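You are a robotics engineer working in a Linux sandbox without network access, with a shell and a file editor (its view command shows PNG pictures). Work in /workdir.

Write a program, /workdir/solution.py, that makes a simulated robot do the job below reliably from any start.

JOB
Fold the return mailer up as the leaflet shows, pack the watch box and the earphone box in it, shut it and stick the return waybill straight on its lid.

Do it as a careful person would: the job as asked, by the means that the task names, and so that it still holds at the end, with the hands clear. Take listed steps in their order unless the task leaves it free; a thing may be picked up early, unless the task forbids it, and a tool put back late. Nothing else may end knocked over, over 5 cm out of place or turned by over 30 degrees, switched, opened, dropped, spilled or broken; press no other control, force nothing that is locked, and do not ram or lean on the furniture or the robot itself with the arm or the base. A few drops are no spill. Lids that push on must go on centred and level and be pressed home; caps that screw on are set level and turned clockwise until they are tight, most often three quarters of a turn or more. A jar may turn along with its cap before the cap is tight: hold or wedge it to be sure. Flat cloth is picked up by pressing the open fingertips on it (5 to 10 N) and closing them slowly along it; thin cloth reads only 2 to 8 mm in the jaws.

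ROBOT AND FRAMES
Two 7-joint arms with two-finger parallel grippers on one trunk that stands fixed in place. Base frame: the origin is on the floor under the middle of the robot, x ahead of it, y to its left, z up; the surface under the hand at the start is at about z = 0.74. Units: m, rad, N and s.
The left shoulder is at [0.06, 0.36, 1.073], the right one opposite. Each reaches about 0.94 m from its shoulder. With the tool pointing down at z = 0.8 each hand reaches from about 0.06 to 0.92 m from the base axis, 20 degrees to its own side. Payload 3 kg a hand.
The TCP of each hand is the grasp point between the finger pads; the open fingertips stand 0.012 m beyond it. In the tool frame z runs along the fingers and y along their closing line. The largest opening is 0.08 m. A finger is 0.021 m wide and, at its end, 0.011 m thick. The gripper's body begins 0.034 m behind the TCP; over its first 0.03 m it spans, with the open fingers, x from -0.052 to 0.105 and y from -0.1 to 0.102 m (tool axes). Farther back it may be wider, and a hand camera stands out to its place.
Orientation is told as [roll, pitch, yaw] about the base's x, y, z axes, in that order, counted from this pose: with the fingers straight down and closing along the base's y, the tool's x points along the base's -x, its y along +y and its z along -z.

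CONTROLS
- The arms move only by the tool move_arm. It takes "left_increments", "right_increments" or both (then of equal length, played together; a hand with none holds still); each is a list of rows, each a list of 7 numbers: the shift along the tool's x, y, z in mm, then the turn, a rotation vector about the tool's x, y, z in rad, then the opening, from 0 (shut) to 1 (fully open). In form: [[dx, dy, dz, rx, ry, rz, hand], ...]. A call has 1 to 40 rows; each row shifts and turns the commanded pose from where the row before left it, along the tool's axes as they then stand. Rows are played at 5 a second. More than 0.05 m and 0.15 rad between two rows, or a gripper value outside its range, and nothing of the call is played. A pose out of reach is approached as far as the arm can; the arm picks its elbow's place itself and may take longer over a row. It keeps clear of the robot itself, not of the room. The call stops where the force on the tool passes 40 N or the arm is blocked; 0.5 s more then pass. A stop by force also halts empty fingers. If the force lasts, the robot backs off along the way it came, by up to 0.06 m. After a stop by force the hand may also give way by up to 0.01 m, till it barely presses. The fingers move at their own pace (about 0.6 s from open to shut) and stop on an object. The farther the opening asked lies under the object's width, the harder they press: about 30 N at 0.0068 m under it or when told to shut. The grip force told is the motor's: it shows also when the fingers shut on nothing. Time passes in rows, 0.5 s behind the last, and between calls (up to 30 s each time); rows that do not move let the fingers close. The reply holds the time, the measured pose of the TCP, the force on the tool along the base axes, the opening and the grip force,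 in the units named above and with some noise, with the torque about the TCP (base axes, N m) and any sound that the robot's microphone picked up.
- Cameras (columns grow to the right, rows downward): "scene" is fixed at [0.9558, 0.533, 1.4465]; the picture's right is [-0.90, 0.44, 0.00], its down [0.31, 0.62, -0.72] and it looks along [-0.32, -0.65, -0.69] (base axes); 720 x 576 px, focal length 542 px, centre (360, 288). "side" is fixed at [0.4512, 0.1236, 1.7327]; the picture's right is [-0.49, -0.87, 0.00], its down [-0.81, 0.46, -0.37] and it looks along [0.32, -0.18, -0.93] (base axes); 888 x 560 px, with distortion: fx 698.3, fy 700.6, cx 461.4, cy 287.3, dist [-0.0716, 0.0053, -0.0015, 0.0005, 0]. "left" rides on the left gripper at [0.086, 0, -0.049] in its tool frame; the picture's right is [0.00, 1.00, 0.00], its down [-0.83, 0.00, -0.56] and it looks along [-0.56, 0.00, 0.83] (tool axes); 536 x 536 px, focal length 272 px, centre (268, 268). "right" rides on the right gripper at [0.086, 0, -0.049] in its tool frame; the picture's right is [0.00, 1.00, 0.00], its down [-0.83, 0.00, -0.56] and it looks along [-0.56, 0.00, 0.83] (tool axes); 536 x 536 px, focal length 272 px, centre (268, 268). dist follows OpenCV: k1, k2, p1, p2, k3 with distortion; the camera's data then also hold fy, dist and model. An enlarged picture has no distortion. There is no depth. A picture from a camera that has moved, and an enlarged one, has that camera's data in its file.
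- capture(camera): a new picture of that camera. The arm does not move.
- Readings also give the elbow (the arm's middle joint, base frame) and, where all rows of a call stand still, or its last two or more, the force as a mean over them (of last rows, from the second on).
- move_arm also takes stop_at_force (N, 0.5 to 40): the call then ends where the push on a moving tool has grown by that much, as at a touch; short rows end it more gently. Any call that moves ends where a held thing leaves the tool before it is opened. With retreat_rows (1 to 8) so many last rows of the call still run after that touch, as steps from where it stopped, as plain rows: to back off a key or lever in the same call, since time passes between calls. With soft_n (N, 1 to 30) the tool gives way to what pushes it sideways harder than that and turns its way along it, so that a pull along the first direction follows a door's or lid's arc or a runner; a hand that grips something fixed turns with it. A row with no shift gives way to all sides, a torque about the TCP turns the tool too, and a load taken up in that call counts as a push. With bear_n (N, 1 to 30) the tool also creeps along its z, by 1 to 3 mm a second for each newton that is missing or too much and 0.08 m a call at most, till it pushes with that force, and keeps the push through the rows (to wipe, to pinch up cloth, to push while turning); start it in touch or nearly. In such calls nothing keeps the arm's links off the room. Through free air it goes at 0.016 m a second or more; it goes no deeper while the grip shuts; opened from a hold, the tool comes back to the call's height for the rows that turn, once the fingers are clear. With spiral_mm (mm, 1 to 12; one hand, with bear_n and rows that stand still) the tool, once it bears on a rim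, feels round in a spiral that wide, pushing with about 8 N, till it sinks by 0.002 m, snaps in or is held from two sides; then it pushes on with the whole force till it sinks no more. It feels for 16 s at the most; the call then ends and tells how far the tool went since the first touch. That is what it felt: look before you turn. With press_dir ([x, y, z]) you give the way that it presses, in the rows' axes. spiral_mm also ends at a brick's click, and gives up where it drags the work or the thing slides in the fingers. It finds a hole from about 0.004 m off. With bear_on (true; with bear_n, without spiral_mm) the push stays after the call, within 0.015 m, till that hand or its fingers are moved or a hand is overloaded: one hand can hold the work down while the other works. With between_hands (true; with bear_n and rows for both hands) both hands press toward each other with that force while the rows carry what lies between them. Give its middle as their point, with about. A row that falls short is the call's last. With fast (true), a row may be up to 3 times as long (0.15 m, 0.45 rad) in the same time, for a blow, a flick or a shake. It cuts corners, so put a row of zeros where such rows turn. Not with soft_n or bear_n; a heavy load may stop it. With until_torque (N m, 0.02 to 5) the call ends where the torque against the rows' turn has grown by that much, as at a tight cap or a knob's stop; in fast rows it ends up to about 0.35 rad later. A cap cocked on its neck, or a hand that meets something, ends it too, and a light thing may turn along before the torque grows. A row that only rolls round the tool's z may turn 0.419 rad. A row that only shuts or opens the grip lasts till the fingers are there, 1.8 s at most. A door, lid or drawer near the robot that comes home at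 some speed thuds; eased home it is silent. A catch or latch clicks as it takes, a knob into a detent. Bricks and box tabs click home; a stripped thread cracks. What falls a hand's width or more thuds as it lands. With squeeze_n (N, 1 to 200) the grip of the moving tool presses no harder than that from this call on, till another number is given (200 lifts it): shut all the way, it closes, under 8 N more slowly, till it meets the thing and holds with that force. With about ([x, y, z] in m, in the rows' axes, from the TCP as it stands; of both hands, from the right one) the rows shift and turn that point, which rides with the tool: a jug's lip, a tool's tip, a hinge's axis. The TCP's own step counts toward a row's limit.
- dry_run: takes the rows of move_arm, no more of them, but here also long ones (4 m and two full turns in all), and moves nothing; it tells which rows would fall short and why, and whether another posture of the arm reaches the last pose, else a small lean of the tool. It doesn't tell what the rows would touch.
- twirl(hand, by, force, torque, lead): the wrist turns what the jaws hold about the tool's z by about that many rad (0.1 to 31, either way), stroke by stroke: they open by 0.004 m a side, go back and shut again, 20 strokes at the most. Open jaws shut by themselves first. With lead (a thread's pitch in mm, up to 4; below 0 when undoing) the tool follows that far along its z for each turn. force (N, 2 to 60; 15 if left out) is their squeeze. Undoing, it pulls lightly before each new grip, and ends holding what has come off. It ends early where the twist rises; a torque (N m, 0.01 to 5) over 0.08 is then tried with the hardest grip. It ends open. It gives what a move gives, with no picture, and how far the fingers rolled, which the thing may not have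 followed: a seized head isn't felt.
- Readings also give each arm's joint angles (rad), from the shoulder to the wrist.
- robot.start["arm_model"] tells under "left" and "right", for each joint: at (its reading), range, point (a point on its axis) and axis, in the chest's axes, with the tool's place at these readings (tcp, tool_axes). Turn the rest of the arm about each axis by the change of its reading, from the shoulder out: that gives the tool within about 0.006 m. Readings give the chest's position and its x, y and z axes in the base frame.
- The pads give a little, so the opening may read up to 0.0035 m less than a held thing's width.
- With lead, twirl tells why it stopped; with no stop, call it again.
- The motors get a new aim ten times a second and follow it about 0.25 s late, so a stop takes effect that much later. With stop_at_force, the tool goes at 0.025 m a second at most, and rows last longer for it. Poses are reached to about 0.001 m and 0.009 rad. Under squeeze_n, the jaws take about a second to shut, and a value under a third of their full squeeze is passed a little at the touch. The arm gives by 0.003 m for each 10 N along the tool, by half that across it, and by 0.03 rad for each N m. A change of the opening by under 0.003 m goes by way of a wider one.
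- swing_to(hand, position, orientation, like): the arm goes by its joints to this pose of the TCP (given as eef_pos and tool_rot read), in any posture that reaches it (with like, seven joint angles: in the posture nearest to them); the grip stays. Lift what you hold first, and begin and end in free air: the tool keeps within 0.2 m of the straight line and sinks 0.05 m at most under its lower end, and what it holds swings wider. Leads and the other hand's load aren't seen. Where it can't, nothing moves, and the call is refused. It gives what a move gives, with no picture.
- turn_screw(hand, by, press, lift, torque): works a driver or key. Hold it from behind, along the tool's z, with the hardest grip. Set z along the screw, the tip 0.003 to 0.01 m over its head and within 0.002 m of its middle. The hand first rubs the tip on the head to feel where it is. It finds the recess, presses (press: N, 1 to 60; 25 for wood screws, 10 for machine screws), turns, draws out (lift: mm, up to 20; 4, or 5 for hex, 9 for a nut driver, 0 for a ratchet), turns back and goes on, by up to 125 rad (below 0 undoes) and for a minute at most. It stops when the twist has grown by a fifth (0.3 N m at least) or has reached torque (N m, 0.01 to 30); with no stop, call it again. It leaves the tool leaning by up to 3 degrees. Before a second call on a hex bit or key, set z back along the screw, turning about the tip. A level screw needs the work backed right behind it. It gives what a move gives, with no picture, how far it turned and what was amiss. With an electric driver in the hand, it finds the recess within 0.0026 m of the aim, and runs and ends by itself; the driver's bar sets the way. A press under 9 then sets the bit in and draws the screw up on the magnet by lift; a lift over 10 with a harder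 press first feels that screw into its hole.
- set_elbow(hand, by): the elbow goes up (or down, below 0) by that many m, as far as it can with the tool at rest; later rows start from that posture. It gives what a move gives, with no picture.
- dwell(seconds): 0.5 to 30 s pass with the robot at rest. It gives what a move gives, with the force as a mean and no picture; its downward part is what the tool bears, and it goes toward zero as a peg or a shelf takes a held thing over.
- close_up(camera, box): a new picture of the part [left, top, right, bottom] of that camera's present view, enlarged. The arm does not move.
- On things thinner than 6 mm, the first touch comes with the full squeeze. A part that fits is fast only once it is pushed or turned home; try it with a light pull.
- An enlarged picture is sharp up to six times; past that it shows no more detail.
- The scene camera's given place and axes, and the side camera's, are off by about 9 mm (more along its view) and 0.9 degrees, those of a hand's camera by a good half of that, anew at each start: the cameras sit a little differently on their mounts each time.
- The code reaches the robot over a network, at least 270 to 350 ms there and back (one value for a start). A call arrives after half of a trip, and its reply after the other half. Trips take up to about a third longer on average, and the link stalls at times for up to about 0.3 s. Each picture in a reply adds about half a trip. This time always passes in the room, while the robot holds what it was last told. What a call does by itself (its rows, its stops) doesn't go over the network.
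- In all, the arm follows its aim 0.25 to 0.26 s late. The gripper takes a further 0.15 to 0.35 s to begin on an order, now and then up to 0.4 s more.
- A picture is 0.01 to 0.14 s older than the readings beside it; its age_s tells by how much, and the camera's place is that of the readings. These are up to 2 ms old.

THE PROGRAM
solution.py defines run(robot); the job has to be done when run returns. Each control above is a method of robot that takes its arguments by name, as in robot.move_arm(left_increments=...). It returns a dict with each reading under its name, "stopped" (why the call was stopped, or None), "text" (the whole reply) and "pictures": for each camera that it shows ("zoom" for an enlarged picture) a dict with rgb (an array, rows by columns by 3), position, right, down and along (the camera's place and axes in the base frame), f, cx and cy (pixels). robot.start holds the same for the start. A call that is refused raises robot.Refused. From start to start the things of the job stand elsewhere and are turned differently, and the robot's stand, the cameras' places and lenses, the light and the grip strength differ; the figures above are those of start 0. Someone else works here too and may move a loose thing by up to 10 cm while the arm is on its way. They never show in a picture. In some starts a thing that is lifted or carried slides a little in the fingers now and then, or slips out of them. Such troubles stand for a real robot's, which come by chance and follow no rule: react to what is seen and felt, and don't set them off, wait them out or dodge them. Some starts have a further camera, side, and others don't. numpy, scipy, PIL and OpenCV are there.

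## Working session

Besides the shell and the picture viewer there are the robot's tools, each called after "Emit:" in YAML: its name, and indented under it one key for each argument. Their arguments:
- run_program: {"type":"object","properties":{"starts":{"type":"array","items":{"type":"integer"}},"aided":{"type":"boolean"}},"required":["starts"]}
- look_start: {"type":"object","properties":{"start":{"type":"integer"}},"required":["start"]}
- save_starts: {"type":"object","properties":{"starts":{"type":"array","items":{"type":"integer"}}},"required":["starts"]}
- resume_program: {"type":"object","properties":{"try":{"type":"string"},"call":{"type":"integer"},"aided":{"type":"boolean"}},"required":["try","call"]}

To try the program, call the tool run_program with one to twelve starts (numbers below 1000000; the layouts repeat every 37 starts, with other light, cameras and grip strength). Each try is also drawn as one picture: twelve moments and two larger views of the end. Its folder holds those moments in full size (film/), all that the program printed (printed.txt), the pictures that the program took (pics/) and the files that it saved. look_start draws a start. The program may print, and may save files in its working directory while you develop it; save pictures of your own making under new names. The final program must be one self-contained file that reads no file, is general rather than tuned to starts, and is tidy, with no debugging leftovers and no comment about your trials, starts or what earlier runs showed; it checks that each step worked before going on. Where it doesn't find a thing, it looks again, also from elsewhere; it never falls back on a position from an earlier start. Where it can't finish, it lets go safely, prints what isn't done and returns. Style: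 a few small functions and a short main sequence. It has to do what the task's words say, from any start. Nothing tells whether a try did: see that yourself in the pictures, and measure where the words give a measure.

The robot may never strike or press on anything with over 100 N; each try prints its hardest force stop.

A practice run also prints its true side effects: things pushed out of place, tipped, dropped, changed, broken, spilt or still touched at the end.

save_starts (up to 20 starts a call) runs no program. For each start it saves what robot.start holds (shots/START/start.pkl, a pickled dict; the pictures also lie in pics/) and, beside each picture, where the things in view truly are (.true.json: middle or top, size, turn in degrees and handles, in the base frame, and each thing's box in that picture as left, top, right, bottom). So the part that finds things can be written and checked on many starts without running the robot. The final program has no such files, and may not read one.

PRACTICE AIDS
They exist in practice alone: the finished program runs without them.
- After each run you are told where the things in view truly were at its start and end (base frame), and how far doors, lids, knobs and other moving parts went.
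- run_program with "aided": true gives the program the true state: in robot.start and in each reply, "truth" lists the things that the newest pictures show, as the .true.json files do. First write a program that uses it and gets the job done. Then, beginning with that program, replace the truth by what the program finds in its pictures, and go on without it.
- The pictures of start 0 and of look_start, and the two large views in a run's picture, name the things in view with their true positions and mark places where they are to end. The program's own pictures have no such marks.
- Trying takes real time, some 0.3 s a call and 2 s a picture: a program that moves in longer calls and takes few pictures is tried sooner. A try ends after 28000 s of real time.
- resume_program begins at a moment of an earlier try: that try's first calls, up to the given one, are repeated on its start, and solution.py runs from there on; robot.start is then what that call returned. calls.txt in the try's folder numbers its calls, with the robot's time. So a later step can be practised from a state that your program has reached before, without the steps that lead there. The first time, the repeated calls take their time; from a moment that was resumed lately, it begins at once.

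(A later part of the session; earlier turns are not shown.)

```bash
cd /workdir; ls; ls src dev runs | head -100; wc -l src/*; cat runs/047_start17/printed.txt | head -80
```

```text
dev
mk
pics
runs
shots
solution.py
src
start0
dev:
chk.py
e1.py
e2.py
e3.py
e4.py
env.py
fake.py
g.py
geo.py
kin.py
last.py
lay.py
lib.py
mk
mont.py
off.py
states.py
tail.py
topview.py
x.py

runs:
003_start37
004_start0
005_start17
006_start17
007_start17
008_start17
009_start17
010_start17
011_start17
012_start17
013_start17
014_start17
015_start17
016_start17
017_start17
018_start17
019_start17
020_start17
021_start17
022_start17
023_start17
024_start17
025_start17
026_start17
027_start17
028_start17
029_start17
030_start17
031_start17
032_start17
033_start17
034_start17
035_start17
036_start17
037_start17
038_start17
039_start17
040_start17
041_start17
042_start17
043_start17
044_start17
045_start17
046_start17
047_start17

src:
a_base.py
b_robot.py
c_fold.py
d_shut.py
m.py
z_dev.py
   75 src/a_base.py
  223 src/b_robot.py
  201 src/c_fold.py
   70 src/d_shut.py
   21 src/m.py
   44 src/z_dev.py
  634 total
384s at P | back=86 front=88 Linner=98 Louter=90 Lwalltop=81 Rfrontear=86 Rinner=60 | M [510. -51.   0.] -90.0 0  | FL [-0.5 -0.3 -0.9] FR [ 0.7 -0.2 -0.6] w 49.9 80.0 
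398s lifted | Lwalltop=81 Rbackear=85 Rfrontear=86 Rinner=60 Router=51 Rwalltop=53 | M [510. -51.   0.] -90.0 0  | FL [-0.6 -0.2 -0.6] FR [-0.5  0.6  0. ] w 50.8 80.0 
406s lowered | back=86 front=88 Linner=98 Louter=90 Lwalltop=81 Rbackear=85 Rfrontear=86 Rinner=62 Router=50 Rwalltop=55 | M [510. -51.   0.] -90.0 0  | FL [ 0.3  0.  -0.3] FR [ 0.1  0.1 -0.1] w 50.8 80.0 
410s placed | back=86 front=88 Linner=98 Louter=90 Lwalltop=81 Rfrontear=86 Rinner=60 | M [510. -51.   0.] -90.0 0  | FL [-0.1  0.2 -0.5] FR [ 0.4  0.5 -0.4] w 59.7 80.0 
425s lifted | Linner=98 Louter=90 Lwalltop=81 Rbackear=85 Rinner=60 Router=50 Rwalltop=54 | M [510. -51.   0.] -90.0 0  | FL [ 0.5  0.  -0.4] FR [-0.2  0.9 -0.5] w 49.4 80.0 
434s lowered | back=86 front=88 Linner=98 Louter=90 Lwalltop=81 Rbackear=85 Rfrontear=86 Rinner=60 Router=50 Rwalltop=54 | M [510. -51.   0.] -90.0 0  | FL [-0.4 -0.1 -1.1] FR [ 0.  -0.2 -0.1] w 49.4 80.0 
438s placed | back=86 front=88 Linner=98 Louter=90 Lwalltop=81 Rfrontear=85 Rinner=60 | M [508. -51.   0.] -90.0 0  | FL [1.1 0.  0.6] FR [0.5 0.  0.3] w 58.2 80.0 
451s held | back=86 front=89 Linner=98 Louter=90 Lwalltop=81 Rbackear=85 Rfrontear=86 Rinner=60 | M [508. -51.   1.] -90.0 0  | FL [-1.5 -1.   3. ] FR [-0.2  0.2 -0.5] w 2.6 80.0 
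468s tuck | back=84 front=89 Lbackear=90 Linner=98 Louter=90 Lwalltop=81 Rfrontear=86 tuckflap=47 | M [509. -50.   0.] -90.0 0  | FL [0.  0.4 1.9] FR [0.  0.1 0.5] w 2.6 40.1 
485s wing flat | back=86 front=89 Lbackear=90 Linner=98 Louter=90 Lwalltop=81 Rbackear=86 Rinner=60 Rwing=172 tuckflap=47 | M [509. -49.   1.] -90.0 0  | FL [0.1 3.  3.4] FR [-0.1 -2.5  0.8] w 2.6 6.3 
492s wing | front=89 Lbackear=90 Linner=98 Louter=90 Lwalltop=81 Rbackear=86 Rfrontear=85 Rinner=60 Rwing=105 Router=45 Rwalltop=53 | M [508. -50.   1.] -90.0 0  | FL [ 0.2 -1.9  3.3] FR [ 0.6  0.6 -0.8] w 2.3 60.0 
526s wing flat | front=89 Lbackear=90 Lwing=172 Lwalltop=81 lid=-3 Rbackear=85 Rfrontear=85 Rinner=59 Router=45 Rwalltop=53 tuckflap=46 | M [511. -29.   6.] -93.0 3  | FL [ 1.1 13.7  6.1] FR [ -1.8 -14.    4.8] w 8.1 2.7 
532s wing | front=89 Lbackear=90 Linner=98 Lwing=102 Louter=90 Lwalltop=81 Rbackear=85 Rfrontear=85 Rinner=59 Router=45 Rwalltop=53 | M [507. -22.   4.] -90.0 2  | FL [ 0.6 -0.4 -0.3] FR [ 0.7 -1.9  1.2] w 59.6 2.8 
549s drawn 20 | back=91 front=89 Lbackear=90 Linner=98 Lwing=102 Louter=90 Lwalltop=81 lid=9 Rinner=59 Rwing=102 tuckflap=50 | M [499. -25.   0.] -89.0 0  | FL [1.1 0.6 3. ] FR [ 0.1 -0.3 -0.2] w 79.9 80.1 
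554s drawn | back=91 front=89 Lfrontear=90 Linner=98 Lwing=102 Lwalltop=81 lid=29 Rfrontear=85 Rinner=59 Rwing=102 tuckflap=72 | M [498. -25.   0.] -89.0 0  | FL [-2.   7.9 27.4] FR [-0.3  0.1  0.1] w 80.1 80.1 
558s tucked | back=91 front=89 Lbackear=90 Linner=98 Lwing=102 Louter=90 Lwalltop=81 lid=18 Rinner=59 Rwing=102 tuckflap=89 | M [498. -25.   0.] -89.0 0  | FL [ 0.6  5.7 34.1] FR [-0.1  0.1 -0.3] w 68.5 80.1 
TROUBLE stopped in row 4 (left hand): the force on the tool passed its limit at 41 N (the readings are from after the stop); the commanded pose is now the measured one ['main:634', 'shut_lid:564', 'wrapped:600', 'move:229']
560s  | back=91 front=89 Lbackear=90 Linner=98 Lwing=102 Louter=90 Lwalltop=81 lid=13 Rinner=58 Rwing=102 tuckflap=97 | M [488. -28.   0.] -89.0 0  | FL [ 6.1  0.4 20.7] FR [ 0.  -0.2 -0.7] w 58.6 80.1 
```

```bash
cd /workdir; cat src/a_base.py src/b_robot.py
```

```text
from itertools import product

import cv2
import numpy as np
from scipy.spatial.distance import cdist
from scipy.spatial.transform import Rotation

# Lengths are in mm and angles in degrees unless a name says otherwise.
TABLE = 740.0
LEFT, RIGHT = -1, 1
NAME = {LEFT: 'left', RIGHT: 'right'}
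DOWN = np.diag([-1.0, 1.0, -1.0])
X, Y, Z = np.eye(3)
REST = (0.0, 0.0, 0.1, 2.3, 0.0, 0.9, 0.1)


class Trouble(Exception):
    """A step did not work out."""


def cos(angle):
    return np.cos(np.radians(angle))


def sin(angle):
    return np.sin(np.radians(angle))


def turn(axis, angle):
    return cv2.Rodrigues(np.asarray(axis, float) * np.radians(angle))[0]


def rotvec(matrix):
    return Rotation.from_matrix(matrix).as_rotvec()


def hand(azimuth, lean=0, tilt=0):
    """Tool axes: camera toward the azimuth, wrist leaning away from it and tilted along the jaws."""
    return turn(Z, azimuth + 180) @ DOWN @ turn(Y, lean) @ turn(X, tilt)


class Frame:
    """A place on the table. With side LEFT, poses written for the right hand come out mirrored."""

    def __init__(self, x, y, yaw, side=RIGHT, z=TABLE, pitch=0):
        self.x, self.y, self.yaw, self.side, self.pitch = x, y, yaw, side, pitch
        self.origin, self.axes = np.array([x, y, z]), turn(Z, yaw) @ turn(X, pitch)

    def on(self, side):
        return self.moved((0, 0, 0), 0, side)

    def moved(self, local, pitch=0, side=None):
        x, y, z = self.point(local)
        return Frame(x, y, self.yaw, side or self.side, z, self.pitch + pitch)

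    def point(self, local):
        return self.origin + (np.asarray(local, float) * [self.side, 1, 1]) @ self.axes.T

    def local(self, point):
        return (np.asarray(point, float) - self.origin) @ self.axes * [self.side, 1, 1]

    def pose(self, local, axes, gap=0, spot=(0, 0, 12), rows=None):
        """The waypoint that puts a spot of the tool at a local point, with the jaws a gap apart."""
        tcp = np.asarray(local, float) - axes @ spot
        axes = np.diag([self.side, 1, 1]) @ axes @ np.diag([1, self.side, 1])
        return self.point(tcp), self.axes @ axes, gap, rows


def raised(waypoint, by, rows=None):
    return waypoint[0] + by * Z, waypoint[1], waypoint[2], rows


def stay(rows, gap=None):
    return None, None, gap, rows


class Arm:
    """Kinematics of one arm, with balls that cover its links."""

    def __init__(self, start, side):
        model, chest = start['arm_model'][NAME[side]], np.array(start['chest axes'])
        origin = np.array(start['chest position']) * 1000
        self.side, self.zero, self.limits = side, np.array(model['at']), np.array(model['range'])
        self.points = np.array(model['point']) @ chest * 1000 + origin
        self.axes = np.array(model['axis']) @ chest
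        self.axes /= np.linalg.norm(self.axes, axis=1, keepdims=True)
        self.tcp = np.array(model['tcp']) @ chest * 1000 + origin
        self.tool = Rotation.from_matrix((np.array(model['tool_axes']) @ chest).T).as_matrix()

    def forward(self, joints):
        spin, shift, points, axes = np.eye(3), np.zeros(3), [], []
        for point, axis, change in zip(self.points, self.axes, joints - self.zero):
            points.append(spin @ point + shift)
            axes.append(spin @ axis)
            step = cv2.Rodrigues(axis * change)[0]
            shift, spin = shift + spin @ (point - step @ point), spin @ step
        return spin @ self.tcp + shift, spin @ self.tool, np.array(points), np.array(axes)

    def linearise(self, joints):
        tcp, tool, points, hinges = self.forward(joints)
        return tcp, tool, np.vstack([np.cross(hinges, (tcp - points) / 1000).T, 0.3 * hinges.T])

    def solve(self, joints, position, axes, rounds=5):
        """The nearest joint angles for a pose, and by how much they miss it."""
        for _ in range(rounds):
            tcp, tool, jacobian = self.linearise(joints)
            error = np.r_[(position - tcp) / 1000, 0.3 * cv2.Rodrigues(axes @ tool.T)[0].ravel()]
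            if np.linalg.norm(error) < 3e-4:
                break
            change = jacobian.T @ np.linalg.solve(jacobian @ jacobian.T + 1e-4 * np.eye(6), error)
            joints = np.clip(joints + change * min(1, 0.3 / abs(change).max()), *self.limits.T)
        return joints, 1000 * np.linalg.norm(error)

    def room(self, joints):
        return np.minimum(joints - self.limits[:, 0], self.limits[:, 1] - joints).min()

    def follow(self, joints, samples):
        """The largest miss along a path, how easy the path is (1 at best) and the arm's balls at each row."""
        miss, ease, balls = 0, 1, []
        for position, axes, gap in samples:
            before, (joints, error) = joints, self.solve(joints, position, axes)
            miss = max(miss, error)
            ease = min(ease, self.room(joints) / 0.2, (2.1 - abs(joints[[0, 2]]).max()) / 0.5, (0.75 - abs(joints - before).max()) / 0.4, 1.5 - error / 4)
            balls.append(self.balls(joints, gap))
        return miss, ease, balls

    def swivels(self, joints):
        """Chains of postures that swing the elbow while the hand stays where it is."""
        (position, axes, jacobian), chains = self.linearise(joints), []
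        for way in np.outer((-1, 1), np.linalg.svd(jacobian)[2][-1]):
            chain = [joints]
            for _ in range(7):
                free = np.linalg.svd(self.linearise(chain[-1])[2])[2][-1]
                way = free * np.sign(free @ way)
                posture, error = self.solve(chain[-1] + 0.5 * way, position, axes, 10)
                elbow = self.forward(posture)[2][3]
                if error > 1 or self.room(posture) < 0.05 or abs(posture[0]) > 1.8 or elbow[2] < TABLE + 330 or elbow[1] * self.side > -130:
                    break
                chain = chain + [posture]
                chains.append(chain)
        return chains

    def balls(self, joints, gap):
        tcp, tool, points, hinges = self.forward(joints)
        local = [(0, y, -55, 22) for y in range(-80, 81, 20)] + [(0, y, -78, 28) for y in range(-75, 76, 25)]
        local += [(0, 0, -z, 47) for z in (125, 160, 200, 245)]
        local += [(-38, 0, -52, 18), (-38, 0, -75, 18), (92, 0, -57, 20), (70, 0, -72, 9), (50, 0, -86, 9)]
        for way in (-1, 1):
            local += [(0, way * (gap / 2 + y), z, r) for y, z, r in ((5, 4, 8), (13, -14, 9), (17, -27, 11))]
            local.append((0, way * 62, -125, 32))
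        local = np.array(local, float)
        wrist, bulge = points[5], hinges[5] * self.side
        forearm = hinges[4] * np.sign(hinges[4] @ (wrist - points[3]))
        links = [(wrist - forearm * back + bulge * out, r) for back, out, r in (
            (0, -5, 54), (0, 55, 54), (15, 78, 47), (55, 94, 40), (95, 94, 38), (135, 82, 36),
            (175, 55, 45), (215, 15, 60), (260, 0, 60))]
        links += [((wrist + tcp - 207 * tool[:, 2]) / 2, 48), (points[3], 75), (points[2], 65)]
        return np.vstack([np.c_[tcp + local[:, :3] @ tool.T, local[:, 3]], [np.r_[c, r] for c, r in links]])


def clearance(first, second):
    """The least distance between the arms, given the balls of each at every row."""
    pairs = [(first[min(row, len(first) - 1)], second[min(row, len(second) - 1)]) for row in range(max(len(first), len(second)))]
    return min((cdist(a[:, :3], b[:, :3]) - a[:, 3:] - b[:, 3]).min() for a, b in pairs)


class Bot:
    """Moves the hands through waypoints (position, axes, gap, rows) given in the base frame."""

    def __init__(self, robot):
        self.robot, self.last = robot, robot.start
        self.arm = {side: Arm(robot.start, side) for side in NAME}
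        self.aim = {side: self.pose(side) for side in NAME}
        self.gap = {side: min(80, self.width(side)) for side in NAME}

    def read(self, side, key):
        return np.array(self.last[f'{NAME[side]}_{key}'])

    def pose(self, side):
        return self.read(side, 'eef_pos') * 1000, Rotation.from_euler('xyz', self.read(side, 'tool_rot')).as_matrix() @ DOWN

    def width(self, side):
        return float(self.read(side, 'grip_width')) * 1000

    def force(self, side):
        mean = f'{NAME[side]}_mean force' in self.last
        return self.read(side, 'mean force' if mean else 'contact_force')

    def samples(self, side, waypoints, step=45, spin=0.14):
        """One (position, axes, gap) for each row."""
        (position, axes), gap, out = self.aim[side], self.gap[side], []
        for to, to_axes, to_gap, rows in waypoints:
            shift = np.zeros(3) if to is None else to - position
            twist = np.zeros(3) if to_axes is None else rotvec(axes.T @ to_axes)
            widen = 0 if to_gap is None else to_gap - gap
            rows = max(rows or 1, int(np.ceil(max(np.linalg.norm(shift) / (48 if rows else step), np.linalg.norm(twist) / spin))))
            for part in np.arange(1, rows + 1) / rows:
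                out.append((position + shift * part, axes @ cv2.Rodrigues(twist * part)[0], gap + widen * (part if to is not None else 1)))
            position, axes, gap = out[-1]
        return out

    def follow(self, side, samples, joints=None):
        joints = self.read(side, 'joint angles') if joints is None else joints
        return self.arm[side].follow(joints, samples or [(*self.pose(side), self.gap[side])])

    def rehearse(self, plan):
        """The largest miss, the ease and the least clearance between the arms."""
        misses, eases, balls = zip(*(self.follow(side, plan.get(side)) for side in NAME))
        return max(misses), min(ease for side, ease in zip(NAME, eases) if side in plan), clearance(*balls)

    def move(self, paths, step=45, spin=0.14, **options):
        plan = {side: self.samples(side, path, step, spin) for side, path in paths.items()}
        miss, _, clear = self.rehearse(plan)
        if miss > 8 or clear < -5:
            raise Trouble('the arms cannot make this move')
        length = max(map(len, plan.values()))
        for first in range(0, length, 40):
            rows = {}
            for side, samples in plan.items():
                rows[NAME[side] + '_increments'] = []
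                for row in range(first, min(first + 40, length)):
                    (position, axes), (to, to_axes, gap) = self.aim[side], samples[min(row, len(samples) - 1)]
                    change = np.r_[(to - position) @ axes, rotvec(axes.T @ to_axes), np.clip(gap / 80, 0, 1)]
                    rows[NAME[side] + '_increments'].append(change.round(7).tolist())
                    self.aim[side], self.gap[side] = (to, to_axes), gap
            self.last = self.robot.move_arm(**rows, **options)
            if self.last['stopped']:
                self.aim = {side: self.pose(side) for side in NAME}
                raise Trouble(self.last['stopped'])
        for side in plan:
            if np.linalg.norm(self.pose(side)[0] - self.aim[side][0]) > 14 + 0.35 * np.linalg.norm(self.force(side)):
                self.aim[side] = self.pose(side)
                raise Trouble('an arm fell short')

    def route(self, side, path, height):
        """Waypoints up to a height, across and down to the path's start, turning the way that suits the wrist."""
        (position, axes), (to, to_axes, gap, _) = self.aim[side], path[0]
        start, end = (np.r_[p[:2], max(p[2], TABLE + height)] for p in (position, to))
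        headings = [np.degrees(np.arctan2(m[1, 0] + m[0, 1], m[0, 0] - m[1, 1])) for m in (axes, to_axes)]
        leans = [rotvec(hand(heading).T @ m) for heading, m in zip(headings, (axes, to_axes))]
        shortest, ways = (headings[1] - headings[0] + 180) % 360 - 180, []
        for by in [shortest] + [shortest - 360 * np.sign(shortest)] * int(abs(shortest) > 20):
            rows = int(np.ceil(max(np.linalg.norm(end - start) / 45, np.hypot(np.radians(by), np.linalg.norm(leans[1] - leans[0])) / 0.125, 1)))
            across = [(start + (end - start) * part, hand(headings[0] + by * part) @ cv2.Rodrigues(leans[0] + (leans[1] - leans[0]) * part)[0], gap, None)
                      for part in np.arange(1, rows + 1) / rows]
            way = [(start, axes, None, None)] + across + path[:1]
            ways.append((self.follow(side, self.samples(side, way + path[1:]))[1], way))
            if ways[-1][0] > 0:
                break
        return max(ways, key=lambda way: way[0])[1]

    def arrange(self, paths, enough=0.9):
        """Swing the elbows, with the hands at rest, into postures that suit the paths."""
        plan = {side: self.samples(side, path) for side, path in paths.items()}
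        _, ease, clear = self.rehearse(plan)
        if ease > enough and clear > 15 + 35 * enough:
            return
        options = []
        for side in NAME:
            joints = self.read(side, 'joint angles')
            chains = [[joints]] + (self.arm[side].swivels(joints) if side in plan else [])
            options.append([(chain, *self.follow(side, plan.get(side), chain[-1])[1:]) for chain in chains])

        def merit(pair):
            chains, eases, balls = zip(*pair)
            worst = min((clearance(*balls) - 15) / 35, *(ease for side, ease in zip(NAME, eases) if side in plan))
            return worst + 0.1 * sum(eases) - 0.02 * sum(map(len, chains))
        for side, (chain, _, _) in zip(NAME, max(product(*options), key=merit)):
            for posture in chain[1:]:
                self.swing(side, posture)

    def swing(self, side, posture):
        position, axes = self.aim[side]
        posture = self.arm[side].solve(np.array(posture, float), position, axes, 30)[0]
        self.last = self.robot.swing_to(hand=NAME[side], position=(position / 1000).tolist(), like=posture.tolist(),
                                        orientation=Rotation.from_matrix(axes @ DOWN).as_euler('xyz').tolist())

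    def go(self, paths, height=170):
        """Travel over everything to the starts of the paths; one hand waits for the other where they would meet."""
        routes = {side: self.route(side, path, height) for side, path in paths.items()}
        orders = [routes] + [{**routes, side: [stay(len(self.samples(-side, routes[-side])))] + routes[side]}
                             for side in routes if -side in routes]
        clearances = []
        for order in orders:
            clearances.append(self.rehearse({side: self.samples(side, path) for side, path in order.items()})[2])
            if clearances[-1] > 40:
                break
        self.arrange(orders[np.argmax(clearances)], 0.4)
        self.move(orders[np.argmax(clearances)])
        self.arrange(paths)

    def visit(self, side, path, height=170, **options):
        self.go({side: path}, height)
        self.move({side: path[1:]}, **options)

    def wait(self, seconds):
        self.last = self.robot.dwell(seconds=seconds)
```

```bash
cd /workdir; cat src/c_fold.py src/d_shut.py src/m.py src/z_dev.py
```

```text
def park(bot, *sides, height=270):
    bot.go({side: [(np.array([560, -side * 320, TABLE + 270.0]), DOWN, 80, None)] for side in sides or NAME}, height)
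    for side in sides or NAME:
        if abs(bot.read(side, 'joint angles') - REST).max() > 0.6:
            bot.swing(side, REST)


def hold_front(frame, side, angle, lift=0, rows=None, gap=0, tool=None):
    """The pose whose jaws lie about the front wall when that stands at an angle."""
    point = [82, -61.5 - 51 * cos(angle), 1.5 + 51 * sin(angle) + lift]
    return frame.on(side).pose(point, turn(X, 90 - (tool or angle)) @ hand(0, -6), gap, (0, 0, 0), rows)


def press_down(frame, x, y, axes, gap=80):
    """Waypoints from over the card till the fingertips press on it."""
    spot = (-10 * np.sign(axes[2, 0]), 0, 12)
    return [frame.pose((x, y, z), axes, gap, spot, rows) for z, rows in ((40, None), (10, 3), (-4, 10))] + [stay(2)]


def slide_blank(bot, frame, goal):
    """Push the flat blank along with a finger in the corner behind each side flap."""
    def at(place, y, z, rows=None, x=170):
        return {side: [place.on(side).pose((x, y, z), hand(-125, 0, -5), 80, (0, -45, 12), rows)] for side in NAME}
    bot.go(at(frame, 84, 25), 120)
    bot.move(at(frame, 80, 1.4, 10))
    bot.move(at(frame, 71, 1.4, 3))
    bot.move(at(goal, 70, 1.4), step=7, spin=0.03)
    bot.move({side: at(goal, 80, 2, 3, 182)[side] + at(goal, 80, 100, x=182)[side] for side in NAME})


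def raise_front_wall(bot, side, frame):
    """The front wall juts out over the table's edge: lift it with a finger while the other hand holds the base."""
    def finger(point, rows=None):
        return frame.on(side).pose(point, hand(90, 30), 0, (10, 0, 12), rows)

    def under(angle, rows=None):
        edge = np.array([60, -61.5 - 63 * cos(angle) - 1.5 * sin(angle), 1.5 + 63 * sin(angle) - 1.5 * cos(angle)])
        slope = max(angle, 60)
        return finger(edge + 18 * np.array([0, cos(slope), -sin(slope)]), rows)
    press = press_down(frame.on(-side), 60, 22, hand(-90, 30))
    reach = [finger((60, -140, 90)), finger((60, -140, 30)), finger((60, -140, -22), 4), under(-6, 4)]
    lift = [under(angle) for angle in range(0, 101, 5)] + [stay(4)] + [under(angle) for angle in range(85, 30, -10)]
    bot.go({-side: press, side: reach + lift}, 100)
    bot.move({-side: press, side: reach})
    bot.move({side: lift + [finger((60, -135, 35)), reach[0]]})
    park(bot, -side, height=150)


def take_front_wall(bot, side, frame, angle, ahead=(), height=100):
    """Pinch the front wall where it stands."""
    steep = np.clip(angle + 14, 62, 89)
    around = hold_front(frame, side, angle, -1, 5, 60, steep)
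    path = [raised(around, 45), around, hold_front(frame, side, angle, -1, 2, 30, steep), hold_front(frame, side, steep, rows=4), stay(3)]
    bot.go({side: path + list(ahead)}, height)
    bot.move({side: path})
    if not 1.2 < bot.width(side) < 5:
        raise Trouble('the front wall is not in the jaws')


def let_go(bot, side, up=60):
    position, axes = bot.aim[side]
    bot.move({side: [stay(3, 50), (position + up * Z, axes, 50, None)]})


def raise_back_wall(bot, side, frame, goal):
    """Draw the blank to its working place. One hand pins the back wall while the other swings the base up."""
    def swung(angle):
        position, axes, gap, _ = hold_front(goal, side, 80 + 0.38 * angle, 123 * sin(angle) + 2)
        return position + goal.axes @ Y * (123 - 123 * cos(angle)), axes, gap, None
    carry = [hold_front(frame, side, 80, 2), hold_front(goal, side, 80, 2)]
    up, down = [swung(angle) for angle in range(4, 89, 4)] + [stay(3)], [swung(angle) for angle in range(82, 1, -8)]
    bend = [hold_front(goal, side, angle) for angle in range(90, 126, 7)] + [stay(15), hold_front(goal, side, 70)]
    pin = press_down(goal.on(-side), 90, 104, hand(90, -22, 15), 0)
    take_front_wall(bot, side, frame, 46, carry + up + down + bend)
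    bot.move({side: carry}, step=25)
    bot.visit(-side, pin, 130)
    NOTE(bot, 'pinned')
    bot.move({side: up + down[:5]})
    bot.move({-side: [raised(pin[0], -20, 3), raised(pin[0], 160)]})
    bot.move({side: down[5:] + bend})
    let_go(bot, side)
    NOTE(bot, 'back')


def overbend_back_wall(bot, side, frame, start):
    """Card keeps a good half of a bend, so the back wall is pressed far over to make it stand upright."""
    def behind(angle, reach=218, off=0, rows=None):
        point = (35, 61.5 + reach * cos(angle) + off * sin(angle), 1.5 + reach * sin(angle) - off * cos(angle))
        lean = np.interp(angle, (40, 110, 132, 150), (-22, 5, 40, 36))
        return frame.on(side).pose(point, hand(-90, lean), 0, (10, 0, 12), rows)
    press = press_down(frame.on(-side), 200, 0, hand(0, -15))
    over = [raised(behind(start - 5, 262), 90), behind(start - 5, 262), behind(start - 3, 238), behind(start + 3, 226)]
    over += [behind(angle) for angle in np.linspace(start + 8, 125, 18)]
    flat = [behind(angle, reach, 2, 3) for angle, reach in ((131, 190), (135, 150), (139, 110), (142, 80), (146, 58))]
    away = [behind(146, 58, 2, 2), behind(138, 60, 6), behind(125, 120, 15), behind(110, 200, 15), behind(100, 230, 15), behind(80, 290)]
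    bot.go({-side: press, side: over + flat + away}, 230)
    bot.move({-side: press})
    bot.move({side: over + flat})
    NOTE(bot, '146')
    bot.move({side: [behind(160, 54, 2, 6), stay(3)]})
    NOTE(bot, 'flat', 1)
    bot.wait(4)
    bot.move({side: away})
    bot.move({-side: [raised(press[0], 130)]})
    NOTE(bot, 'back')


def fold_ears(bot, side, frame):
    """Push the front ear in with the back of a finger, hook the back ear from under the wing and push it in too."""
    frame = frame.on(side)

    def around(angle, reach, off):
        return np.array([100 + reach * cos(angle) + off * sin(angle), 61.5 - reach * sin(angle) + off * cos(angle), 0])

    def front(angle, out=0):
        return frame.pose(around(angle, 42, 11) * [1, -1, 1] + (out, 0, 38), hand(-90, -10), 80, (0, 45, 12))

    def hook(angle, out=0, back=6):
        azimuth, lean, tilt, gap, reach = (np.interp(angle, (-35, 0, 90), values) for values in (
            (255, 215, 145), (35, 52, 46), (-5, 3, 15), (80, 80, 51), (50, 50, 40)))
        return frame.pose(around(angle, reach, 3) + (out, back, 45), hand(azimuth, lean, tilt), gap, (0, gap / 2, 8))

    def back(angle, out=0):
        sunk, azimuth = (np.interp(angle, (60, 150), values) for values in ((0, 6), (-74, -86)))
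        return frame.pose(around(angle, 42, 11) + (out, sunk, 37), hand(azimuth, -28), 80, (0, 45, 12))

    bot.visit(side, [raised(hook(-35, 45, 14), 50), hook(-35, 20, 14), hook(-35, 0, 14)] + [hook(angle) for angle in range(-30, 91, 10)]
              + [stay(4)] + [hook(angle) for angle in range(75, 20, -15)] + [hook(25, 30), raised(hook(25, 75, -60), 60)], 90)
    NOTE(bot, 'hooked')
    bot.visit(side, [raised(front(-25), 50)] + [front(angle) for angle in range(-25, 146, 10)] + [stay(8)]
              + [front(angle) for angle in range(135, 60, -10)] + [front(60, 45)], 100)
    NOTE(bot, 'front ear')
    bot.visit(side, [raised(back(25, 45), 35), back(25, 30)] + [back(angle) for angle in range(25, 156, 10)] + [stay(8)], 60)
    NOTE(bot, 'back ear bent')
    bot.move({side: [back(angle) for angle in range(145, 60, -10)] + [back(60, 35), raised(back(70, 110), 55)]})
    NOTE(bot, 'back ear')


def raise_side_wall(bot, side, frame, slack):
    """The other hand lifts the mailer by its front wall so that a finger gets under the side flap."""
    def under(angle, out=0, up=0, rows=None):
        slope = max(angle, 42)
        edge = np.array([103.3 + 130 * cos(angle) + 1.5 * sin(angle), -5, 1.5 + 130 * sin(angle) - 1.5 * cos(angle)])
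        axes = hand(180 - 25 * max(angle - 30, 0) / 60, 48)
        return frame.on(side).pose(edge - 20 * np.array([cos(slope), 0, sin(slope)]) + (out, 0, up), axes, 0, (10, 0, 12), rows)
    if slack:
        lift, reach = [(70, 0), (58, 100)], [under(28, 60), under(28, 15, rows=5)]
        lower = [(66, 50, under(28, rows=4)), (74, 0, under(28, rows=8)), (89, 0, under(32, rows=4))]
    else:
        lift, reach = [(89, 130)], [under(0, 50, 110), under(0, 0, 112, 5)]
        lower = [(89, 120 * (1 - angle / 48), under(angle, 0, 120 * (1 - angle / 48), 3)) for angle in range(0, 49, 12)]
    fold = [under(angle) for angle in range(36 if slack else 52, 95, 4)] + [stay(4)]
    fold += [under(angle) for angle in range(85, 35, -9)] + [under(40, 35, 20)]
    bot.go({side: reach + fold}, 100)
    bot.move({-side: [hold_front(frame, -side, *step) for step in lift] + [stay(2)]}, step=14)
    bot.move({side: reach})
    bot.move({-side: [hold_front(frame, -side, angle, up, pose[3]) for angle, up, pose in lower], side: [pose for *_, pose in lower]})
    NOTE(bot, 'on finger')
    bot.move({side: fold})
    NOTE(bot, 'flap')


def nudge_back_wall(bot, side, frame, angle=89):
    """Jolts let the back wall sink open: set it upright again."""
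    def behind(angle, reach=222, rows=None):
        point = (62, 63 + reach * cos(angle), 1.5 + reach * sin(angle))
        return frame.on(side).pose(point, hand(-90, 0, -15), 0, (10, 0, 12), rows)
    bot.visit(side, [behind(58, 300), behind(58), behind(72, rows=4), behind(angle, rows=12), stay(3),
                     behind(angle - 8, rows=6), behind(angle - 10, 290)], 285)


def roll_side_wall(bot, side, frame):
    """One finger wraps the flap over and down, the other backs the outer wall; a squeeze sets the tabs."""
    def finger(x, z, gap, tilt, rows=None):
        return frame.on(side).pose((x, -4, z), hand(-90, -6, tilt), gap, (0, gap / 2, 12), rows)
    upright = [finger(x, z, 10, -22) for x, z in ((250, 100), (246, 74), (226, 58))]
    upright += [finger(116 + 108 * cos(angle), 1.5 + 108 * sin(angle), np.interp(angle, (48, 72), (10, 45)), -20) for angle in range(30, 91, 6)]
    over = [finger(x, z, 45, tilt, 2) for x, z, tilt in ((104, 108, -17), (92, 104, -20), (80, 98, -23), (72, 88, -25), (67, 76, -25))]
    down = [finger(x, z, gap, tilt, 3) for x, z, gap, tilt in (
        (66, 64, 45, -22), (67, 52, 42, -16), (73, 40, 35, -10), (82, 32, 26, -6), (89, 30, 18, -3))]
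    bot.go({side: upright + over + down}, 110)
    bot.move({side: upright + over + [stay(2)]})
    NOTE(bot, 'over')
    bot.move({side: down + [stay(2)]})
    NOTE(bot, 'down')
    seat_tabs(bot, side, frame)


def seat_tabs(bot, side, frame):
    def astride(z, gap, rows=None, x=100):
        return frame.on(side).pose((x, -4, z), hand(-90, -6), gap, rows=rows)
    bot.move({side: [astride(38, 7, 6, 99), stay(4)]})
    NOTE(bot, 'squeezed')
    for z in (22, 19):
        bot.move({side: [astride(z, 7, 4), stay(2)]})
        NOTE(bot, f'pressed {z} {bot.pose(side)[0][2] - 752:.1f}')
        if 'click' in bot.last['text']: break
    bot.move({side: [astride(24, 7, 3), stay(3, 30), astride(28, 30, 3), astride(110, 30)]})
    NOTE(bot, 'done')


def lid_frame(frame, pitch=-4):
    """Origin on the lid's crease, z up the lid, which is pitched from upright toward the front."""
    return frame.moved((0, 66, 64.3), pitch)


WATCH = hand(0, 0, 25)
def pack(bot, item, frame, watch):
    """The earphones go on the base and the watch across them, with the hand tilted clear of the lid."""
    width = 50 if watch else 52
    place = ((0, -7, 69), WATCH) if watch else ((0, 5, 31), hand(-90))
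    drop = frame.pose(*place, 0, (0, 0, 9))
    over = frame.pose((0, -22, 110), place[1], 0, (0, 0, 9))
    ways = [item.pose((0, 0, 7), hand(azimuth), 80) for azimuth in (0, 180)]
    grasp = min(ways, key=lambda way: abs(np.degrees(np.arctan2(way[1][1, 0], way[1][0, 0])) + 30))
    bot.visit(LEFT, [raised(grasp, 70), raised(grasp, 0, 6), stay(4, 0)], 270)
    x, y, _ = frame.local(grasp[0])
    bot.move({LEFT: [(grasp[0] + 90 * Z, None, 0, None), stay(4), (frame.point((min(x, -280), y, 110)), None, 0, None)]}, step=25)
    NOTE(bot, 'lifted')
    bot.go({LEFT: [frame.pose((-280, -50, 110), place[1], 0, (0, 0, 9)), over, drop]}, 100)
    bot.move({LEFT: [over, raised(drop, 15, 5), raised(drop, 0, 4), stay(2)]}, step=30)
    NOTE(bot, 'lowered')
    bot.move({LEFT: [stay(4, width + 8), (over[0], None, None, 6), (frame.point((-60, -90, 200)), None, None, None)]})
    NOTE(bot, 'placed')


def fold_tuck(bot, side, frame):
    """Pinch the tuck flap from above and turn it down toward the front."""
    def pinch(angle, gap=0, out=0, rows=None):
        return lid_frame(frame.on(side)).moved((0, 0, 120), angle).pose((55, 0, 36 + out), hand(180, 50), gap, rows=rows)
    turning = [pinch(angle) for angle in range(8, 97, 8)] + [stay(8)] + [pinch(angle) for angle in range(88, 47, -8)]
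    bot.visit(side, [pinch(0, 60, 50), pinch(0, 60, 0, 4), stay(4, 0)] + turning + [stay(3, 40), pinch(48, 40, 50)], 285)


def fold_wing(bot, side, frame):
    """One finger wraps the wing over, the other backs the lid; a squeeze makes the fold stay."""
    def finger(x, y, gap, tilt, rows=None):
        return lid_frame(frame.on(side)).pose((92 + x, y, 68), hand(180, 72, tilt), gap, (0, -gap / 2, 12), rows)
    wrap = [finger(*step, 2) for step in ((44, 14, 45, 17), (43, 0, 45, 17), (40, -11, 45, 20), (33, -23, 45, 23), (24, -31, 48, 25),
                                          (12, -36, 48, 25), (0, -37, 47, 22), (-12, -35, 42, 16), (-24, -28, 33, 10), (-30, -18, 22, 5))]
    flat = [finger(-31, -4.5, 6, 0, 4), stay(20, 0)]
    bot.visit(side, [finger(95, 28, 45, 17), finger(44, 28, 45, 17, 4)] + wrap + flat, 250)
    NOTE(bot, 'wing flat', 1)
    bot.move({side: [finger(-31, -10, 17, 0, 3)] + wrap[:4:-1] + [finger(60, -40, 60, 20, 6)]})
    NOTE(bot, 'wing')


def shut_lid(bot, side, frame):
    """One finger draws the lid down while the other presses the tuck flap in behind the front wall."""
    def astride(pitch, reach, gap, tilt, rows=None):
        point = frame.local(lid_frame(frame, pitch).point((0, 1.5, reach)))
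        return frame.on(side).pose(point, hand(0, 0, -tilt), gap, (0, -gap / 2, 12), rows)
    start = astride(-12, 120, 80, 0)
    draw = [astride(pitch, reach, 80, tilt, 5) for pitch, reach, tilt in ((-4, 119, 0), (8, 108, 8), (20, 96, 10), (32, 84, 8), (44, 75, 3), (52, 70, 0))]
    tuck = [astride(52, 70, 49, 0, 8), stay(3), astride(68, 70, 49, -16, 10), stay(2)]
    home = [astride(69, 70, 80, -8, 6), astride(80, 74, 80, 0, 6), astride(90, 76, 80, 6, 8), stay(3)]
    bot.go({side: [raised(start, 60), start] + draw + tuck + home}, 260)
    bot.move({side: [start] + draw[:3] + [stay(2)]})
    NOTE(bot, 'drawn 20')
    bot.move({side: draw[3:] + [stay(2)]})
    NOTE(bot, 'drawn', 1)
    bot.move({side: tuck[:2]})
    NOTE(bot, 'tucked', 1)
    bot.move({side: tuck[2:]})
    NOTE(bot, 'entered')
    bot.move({side: home})
    NOTE(bot, 'home')
    bot.move({side: [raised(home[2], 80)]})
    NOTE(bot, 'shut', 1)
def main(bot, first=0):
    E = 345; W = Frame(510, -10, -90); lead = LEFT; side = LEFT; T = true_frame if 'truth' in bot.last else None
    edge = Frame(E + 92, W.y, -90); now = bot.last['time'] if T else 0
    if now < 1 and 0:
        slide_blank(bot, T(bot) if T else Frame(496, -49, -85), edge); raise_front_wall(bot, lead, edge)
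        raise_back_wall(bot, lead, T(bot) if T else edge, W)
        overbend_back_wall(bot, -lead, T(bot) if T else W, 32)
        park(bot)
        take_front_wall(bot, -side, T(bot) if T else W, 68, [hold_front(W, -side, 90), hold_front(W, -side, 58, 100)]); NOTE(bot, 'taken')
        bot.move({-side: [hold_front(W, -side, 90, 2), hold_front(W, -side, 89)]}, step=15); NOTE(bot, 'held')
        fold_ears(bot, side, W); raise_side_wall(bot, side, W, 1); nudge_back_wall(bot, side, W); NOTE(bot, 'nudged'); roll_side_wall(bot, side, W)
    P = Frame(510, -50, -90); V = Frame(510, 80, -90)
    if not T: take_front_wall(bot, LEFT, V, 88)
    bot.move({RIGHT: [raised(bot.aim[RIGHT] + (80,), 120)]}); park(bot, RIGHT)
    bot.move({LEFT: [hold_front(V, LEFT, 89, 2), hold_front(P, LEFT, 89, 2), hold_front(P, LEFT, 89)]}, step=20); let_go(bot, LEFT); NOTE(bot, 'at P')
    pack(bot, Frame(758, 171, -119), P, False); pack(bot, Frame(570, 255, -16), P, True)
    F = lambda: T(bot) if T else P
    take_front_wall(bot, LEFT, F(), 88, height=150); bot.move({LEFT: [hold_front(P, LEFT, 89)]}); NOTE(bot, 'held', 1)
    fold_tuck(bot, RIGHT, P); NOTE(bot, 'tuck'); fold_wing(bot, RIGHT, P); let_go(bot, LEFT); park(bot)
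    take_front_wall(bot, RIGHT, F().moved((-42, 0, 0)), 88); fold_wing(bot, LEFT, P); let_go(bot, RIGHT, 40); park(bot)
    shut_lid(bot, LEFT, F()); park(bot); NOTE(bot, 'end', 1)
np.set_printoptions(precision=1, suppress=True, linewidth=200)
TRUTH = {}
def watch(bot):
    for t in bot.last.get('truth') or []:
        t['t'] = bot.last.get('time'); TRUTH[t['name'].replace('return mailer ', '')] = t
def true_frame(bot):
    watch(bot); t = TRUTH['return mailer']; return Frame(t['centre'][0] * 1000, t['centre'][1] * 1000, t['yaw'])
PIC = 1; JOINTS = 0
def NOTE(bot, tag='', pic=0):
    if 'truth' not in bot.last: return
    if pic and PIC: snap(bot)
    watch(bot); now = bot.last.get('time') or 0; t = TRUTH['return mailer']
    a = ' '.join(f"{n.replace('left ','L').replace('right ','R').replace(' wall','').replace('lid w','w').replace(' ','')}={u['now']:.0f}" for n, u in sorted(TRUTH.items()) if 'now' in u and u['t'] == now and abs(u['now']) > 1.5)
    print(f"{now:.0f}s {tag} | {a} | M", np.array(t['centre']) * 1000 - [0, 0, 741], t['yaw'], t['tilt'], '' if t['t'] == now else '(old)', '| FL', bot.force(LEFT), 'FR', bot.force(RIGHT), f'w {bot.width(LEFT):.1f} {bot.width(RIGHT):.1f}', bot.last.get('sound', '') or '', *([bot.read(s, 'joint angles') for s in NAME] if JOINTS else []))
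ARM17 = {'left': {'at': [0.19949, 0.22672, 0.09931, 2.03261, -0.02897, 0.88366, 0.31451], 'range': [[-2.86234, 2.86234], [-1.72788, 1.72788], [-2.86234, 2.86234], [0.10472, 3.03687], [-2.86234, 2.86234], [-0.57596, 3.12414], [-3.64774, 2.07694]], 'point': [[0.06, 0.36, 0.0], [0.06, 0.36, 0.0], [0.1296, 0.3459, 0.3079], [0.2064, 0.3221, 0.2895], [0.5392, 0.2163, 0.1096], [0.5392, 0.2163, 0.1096], [0.6228, 0.1891, 0.0026]], 'axis': [[0.0, 0.0, -1.0], [0.1981, 0.9802, 0.0], [-0.2203, 0.0445, -0.9744], [0.2919, 0.9562, -0.0223], [-0.7351, 0.2392, 0.6344], [0.3094, 0.9509, 0.0], [0.0001, -0.0001, 1.0]], 'slides': [False, False, False, False, False, False, False], 'tcp': [0.6228, 0.1891, -0.0974], 'tool_axes': [[-1.0, 0.0001, 0.0001], [0.0001, 1.0, 0.0001], [-0.0001, 0.0001, -1.0]]}, 'right': {'at': [0.15621, -0.17191, 0.09477, 2.2808, 0.01885, 1.03184, 0.23981], 'range': [[-2.86234, 2.86234], [-1.72788, 1.72788], [-2.86234, 2.86234], [0.10472, 3.03687], [-2.86234, 2.86234], [-0.57596, 3.12414], [-3.64774, 2.07694]], 'point': [[0.06, -0.36, 0.0], [0.06, -0.36, 0.0], [0.0066, -0.3684, 0.3113], [0.0853, -0.3481, 0.3254], [0.4462, -0.2583, 0.1991], [0.4462, -0.2583, 0.1991], [0.5317, -0.2373, 0.0922]], 'axis': [[0.0, 0.0, 1.0], [-0.1556, 0.9878, 0.0], [-0.169, -0.0266, 0.9853], [-0.2469, 0.9689, -0.0162], [0.8337, 0.2039, -0.5131], [-0.2375, 0.9714, 0.0], [0.0001, 0.0, -1.0]], 'slides': [False, False, False, False, False, False, False], 'tcp': [0.5317, -0.2373, -0.0078], 'tool_axes': [[-1.0, -0.0001, -0.0001], [-0.0001, 1.0, 0.0], [0.0001, 0.0, -1.0]]}}
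def snap(bot, cams=('scene', 'side')):
    watch(bot); c = np.array(TRUTH['return mailer']['centre']) + [0, 0, .05]
    for cam in cams:
        if cam not in CAM:
            try: CAM[cam] = bot.robot.capture(camera=cam)['pictures'][cam]
            except Exception: continue
        p = CAM[cam]; d = c - p['position']; z = d @ p['along']; u, v, r = p['cx'] + p['f'] * (d @ p['right']) / z, p['cy'] + p['f'] * (d @ p['down']) / z, p['f'] * .24 / z
        h, w = p['rgb'].shape[:2]
        bot.robot.close_up(camera=cam, box=[int(max(0, u - r)), int(max(0, v - r * .75)), int(min(w, u + r)), int(min(h, v + r * .75))])
CAM = {}
LOG = []
def logged(bot):
    move = bot.move
    def wrapped(paths, step=45, spin=0.14, **k):
        plan = {s: bot.samples(s, p, step, spin) for s, p in paths.items()}; q0 = {s: bot.read(s, 'joint angles') for s in NAME}; a0 = dict(bot.aim)
        try: move(paths, step, spin, **k)
        finally: [print('   >>', x) for x in bot.last['text'].split('\n') if not any(k in x for k in ('left', 'right', 'chest', 'time:', 'stops so')) or 'click' in x]; LOG.append((a0, q0, plan, {s: bot.read(s, 'joint angles') for s in NAME}, bot.last['text']))
    bot.move = wrapped
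def run(robot):
    robot.start.setdefault('arm_model', ARM17)
    bot = Bot(robot)
    for s in NAME:
        if bot.width(s) < 6: bot.gap[s] = 0
    logged(bot)
    try: main(bot)
    except Trouble as e:
        import traceback
        print('TROUBLE', e, [f'{f.name}:{f.lineno}' for f in traceback.extract_tb(e.__traceback__)][1:]); NOTE(bot)
    import pickle; pickle.dump(LOG, open('moves.pkl', 'wb'))
```

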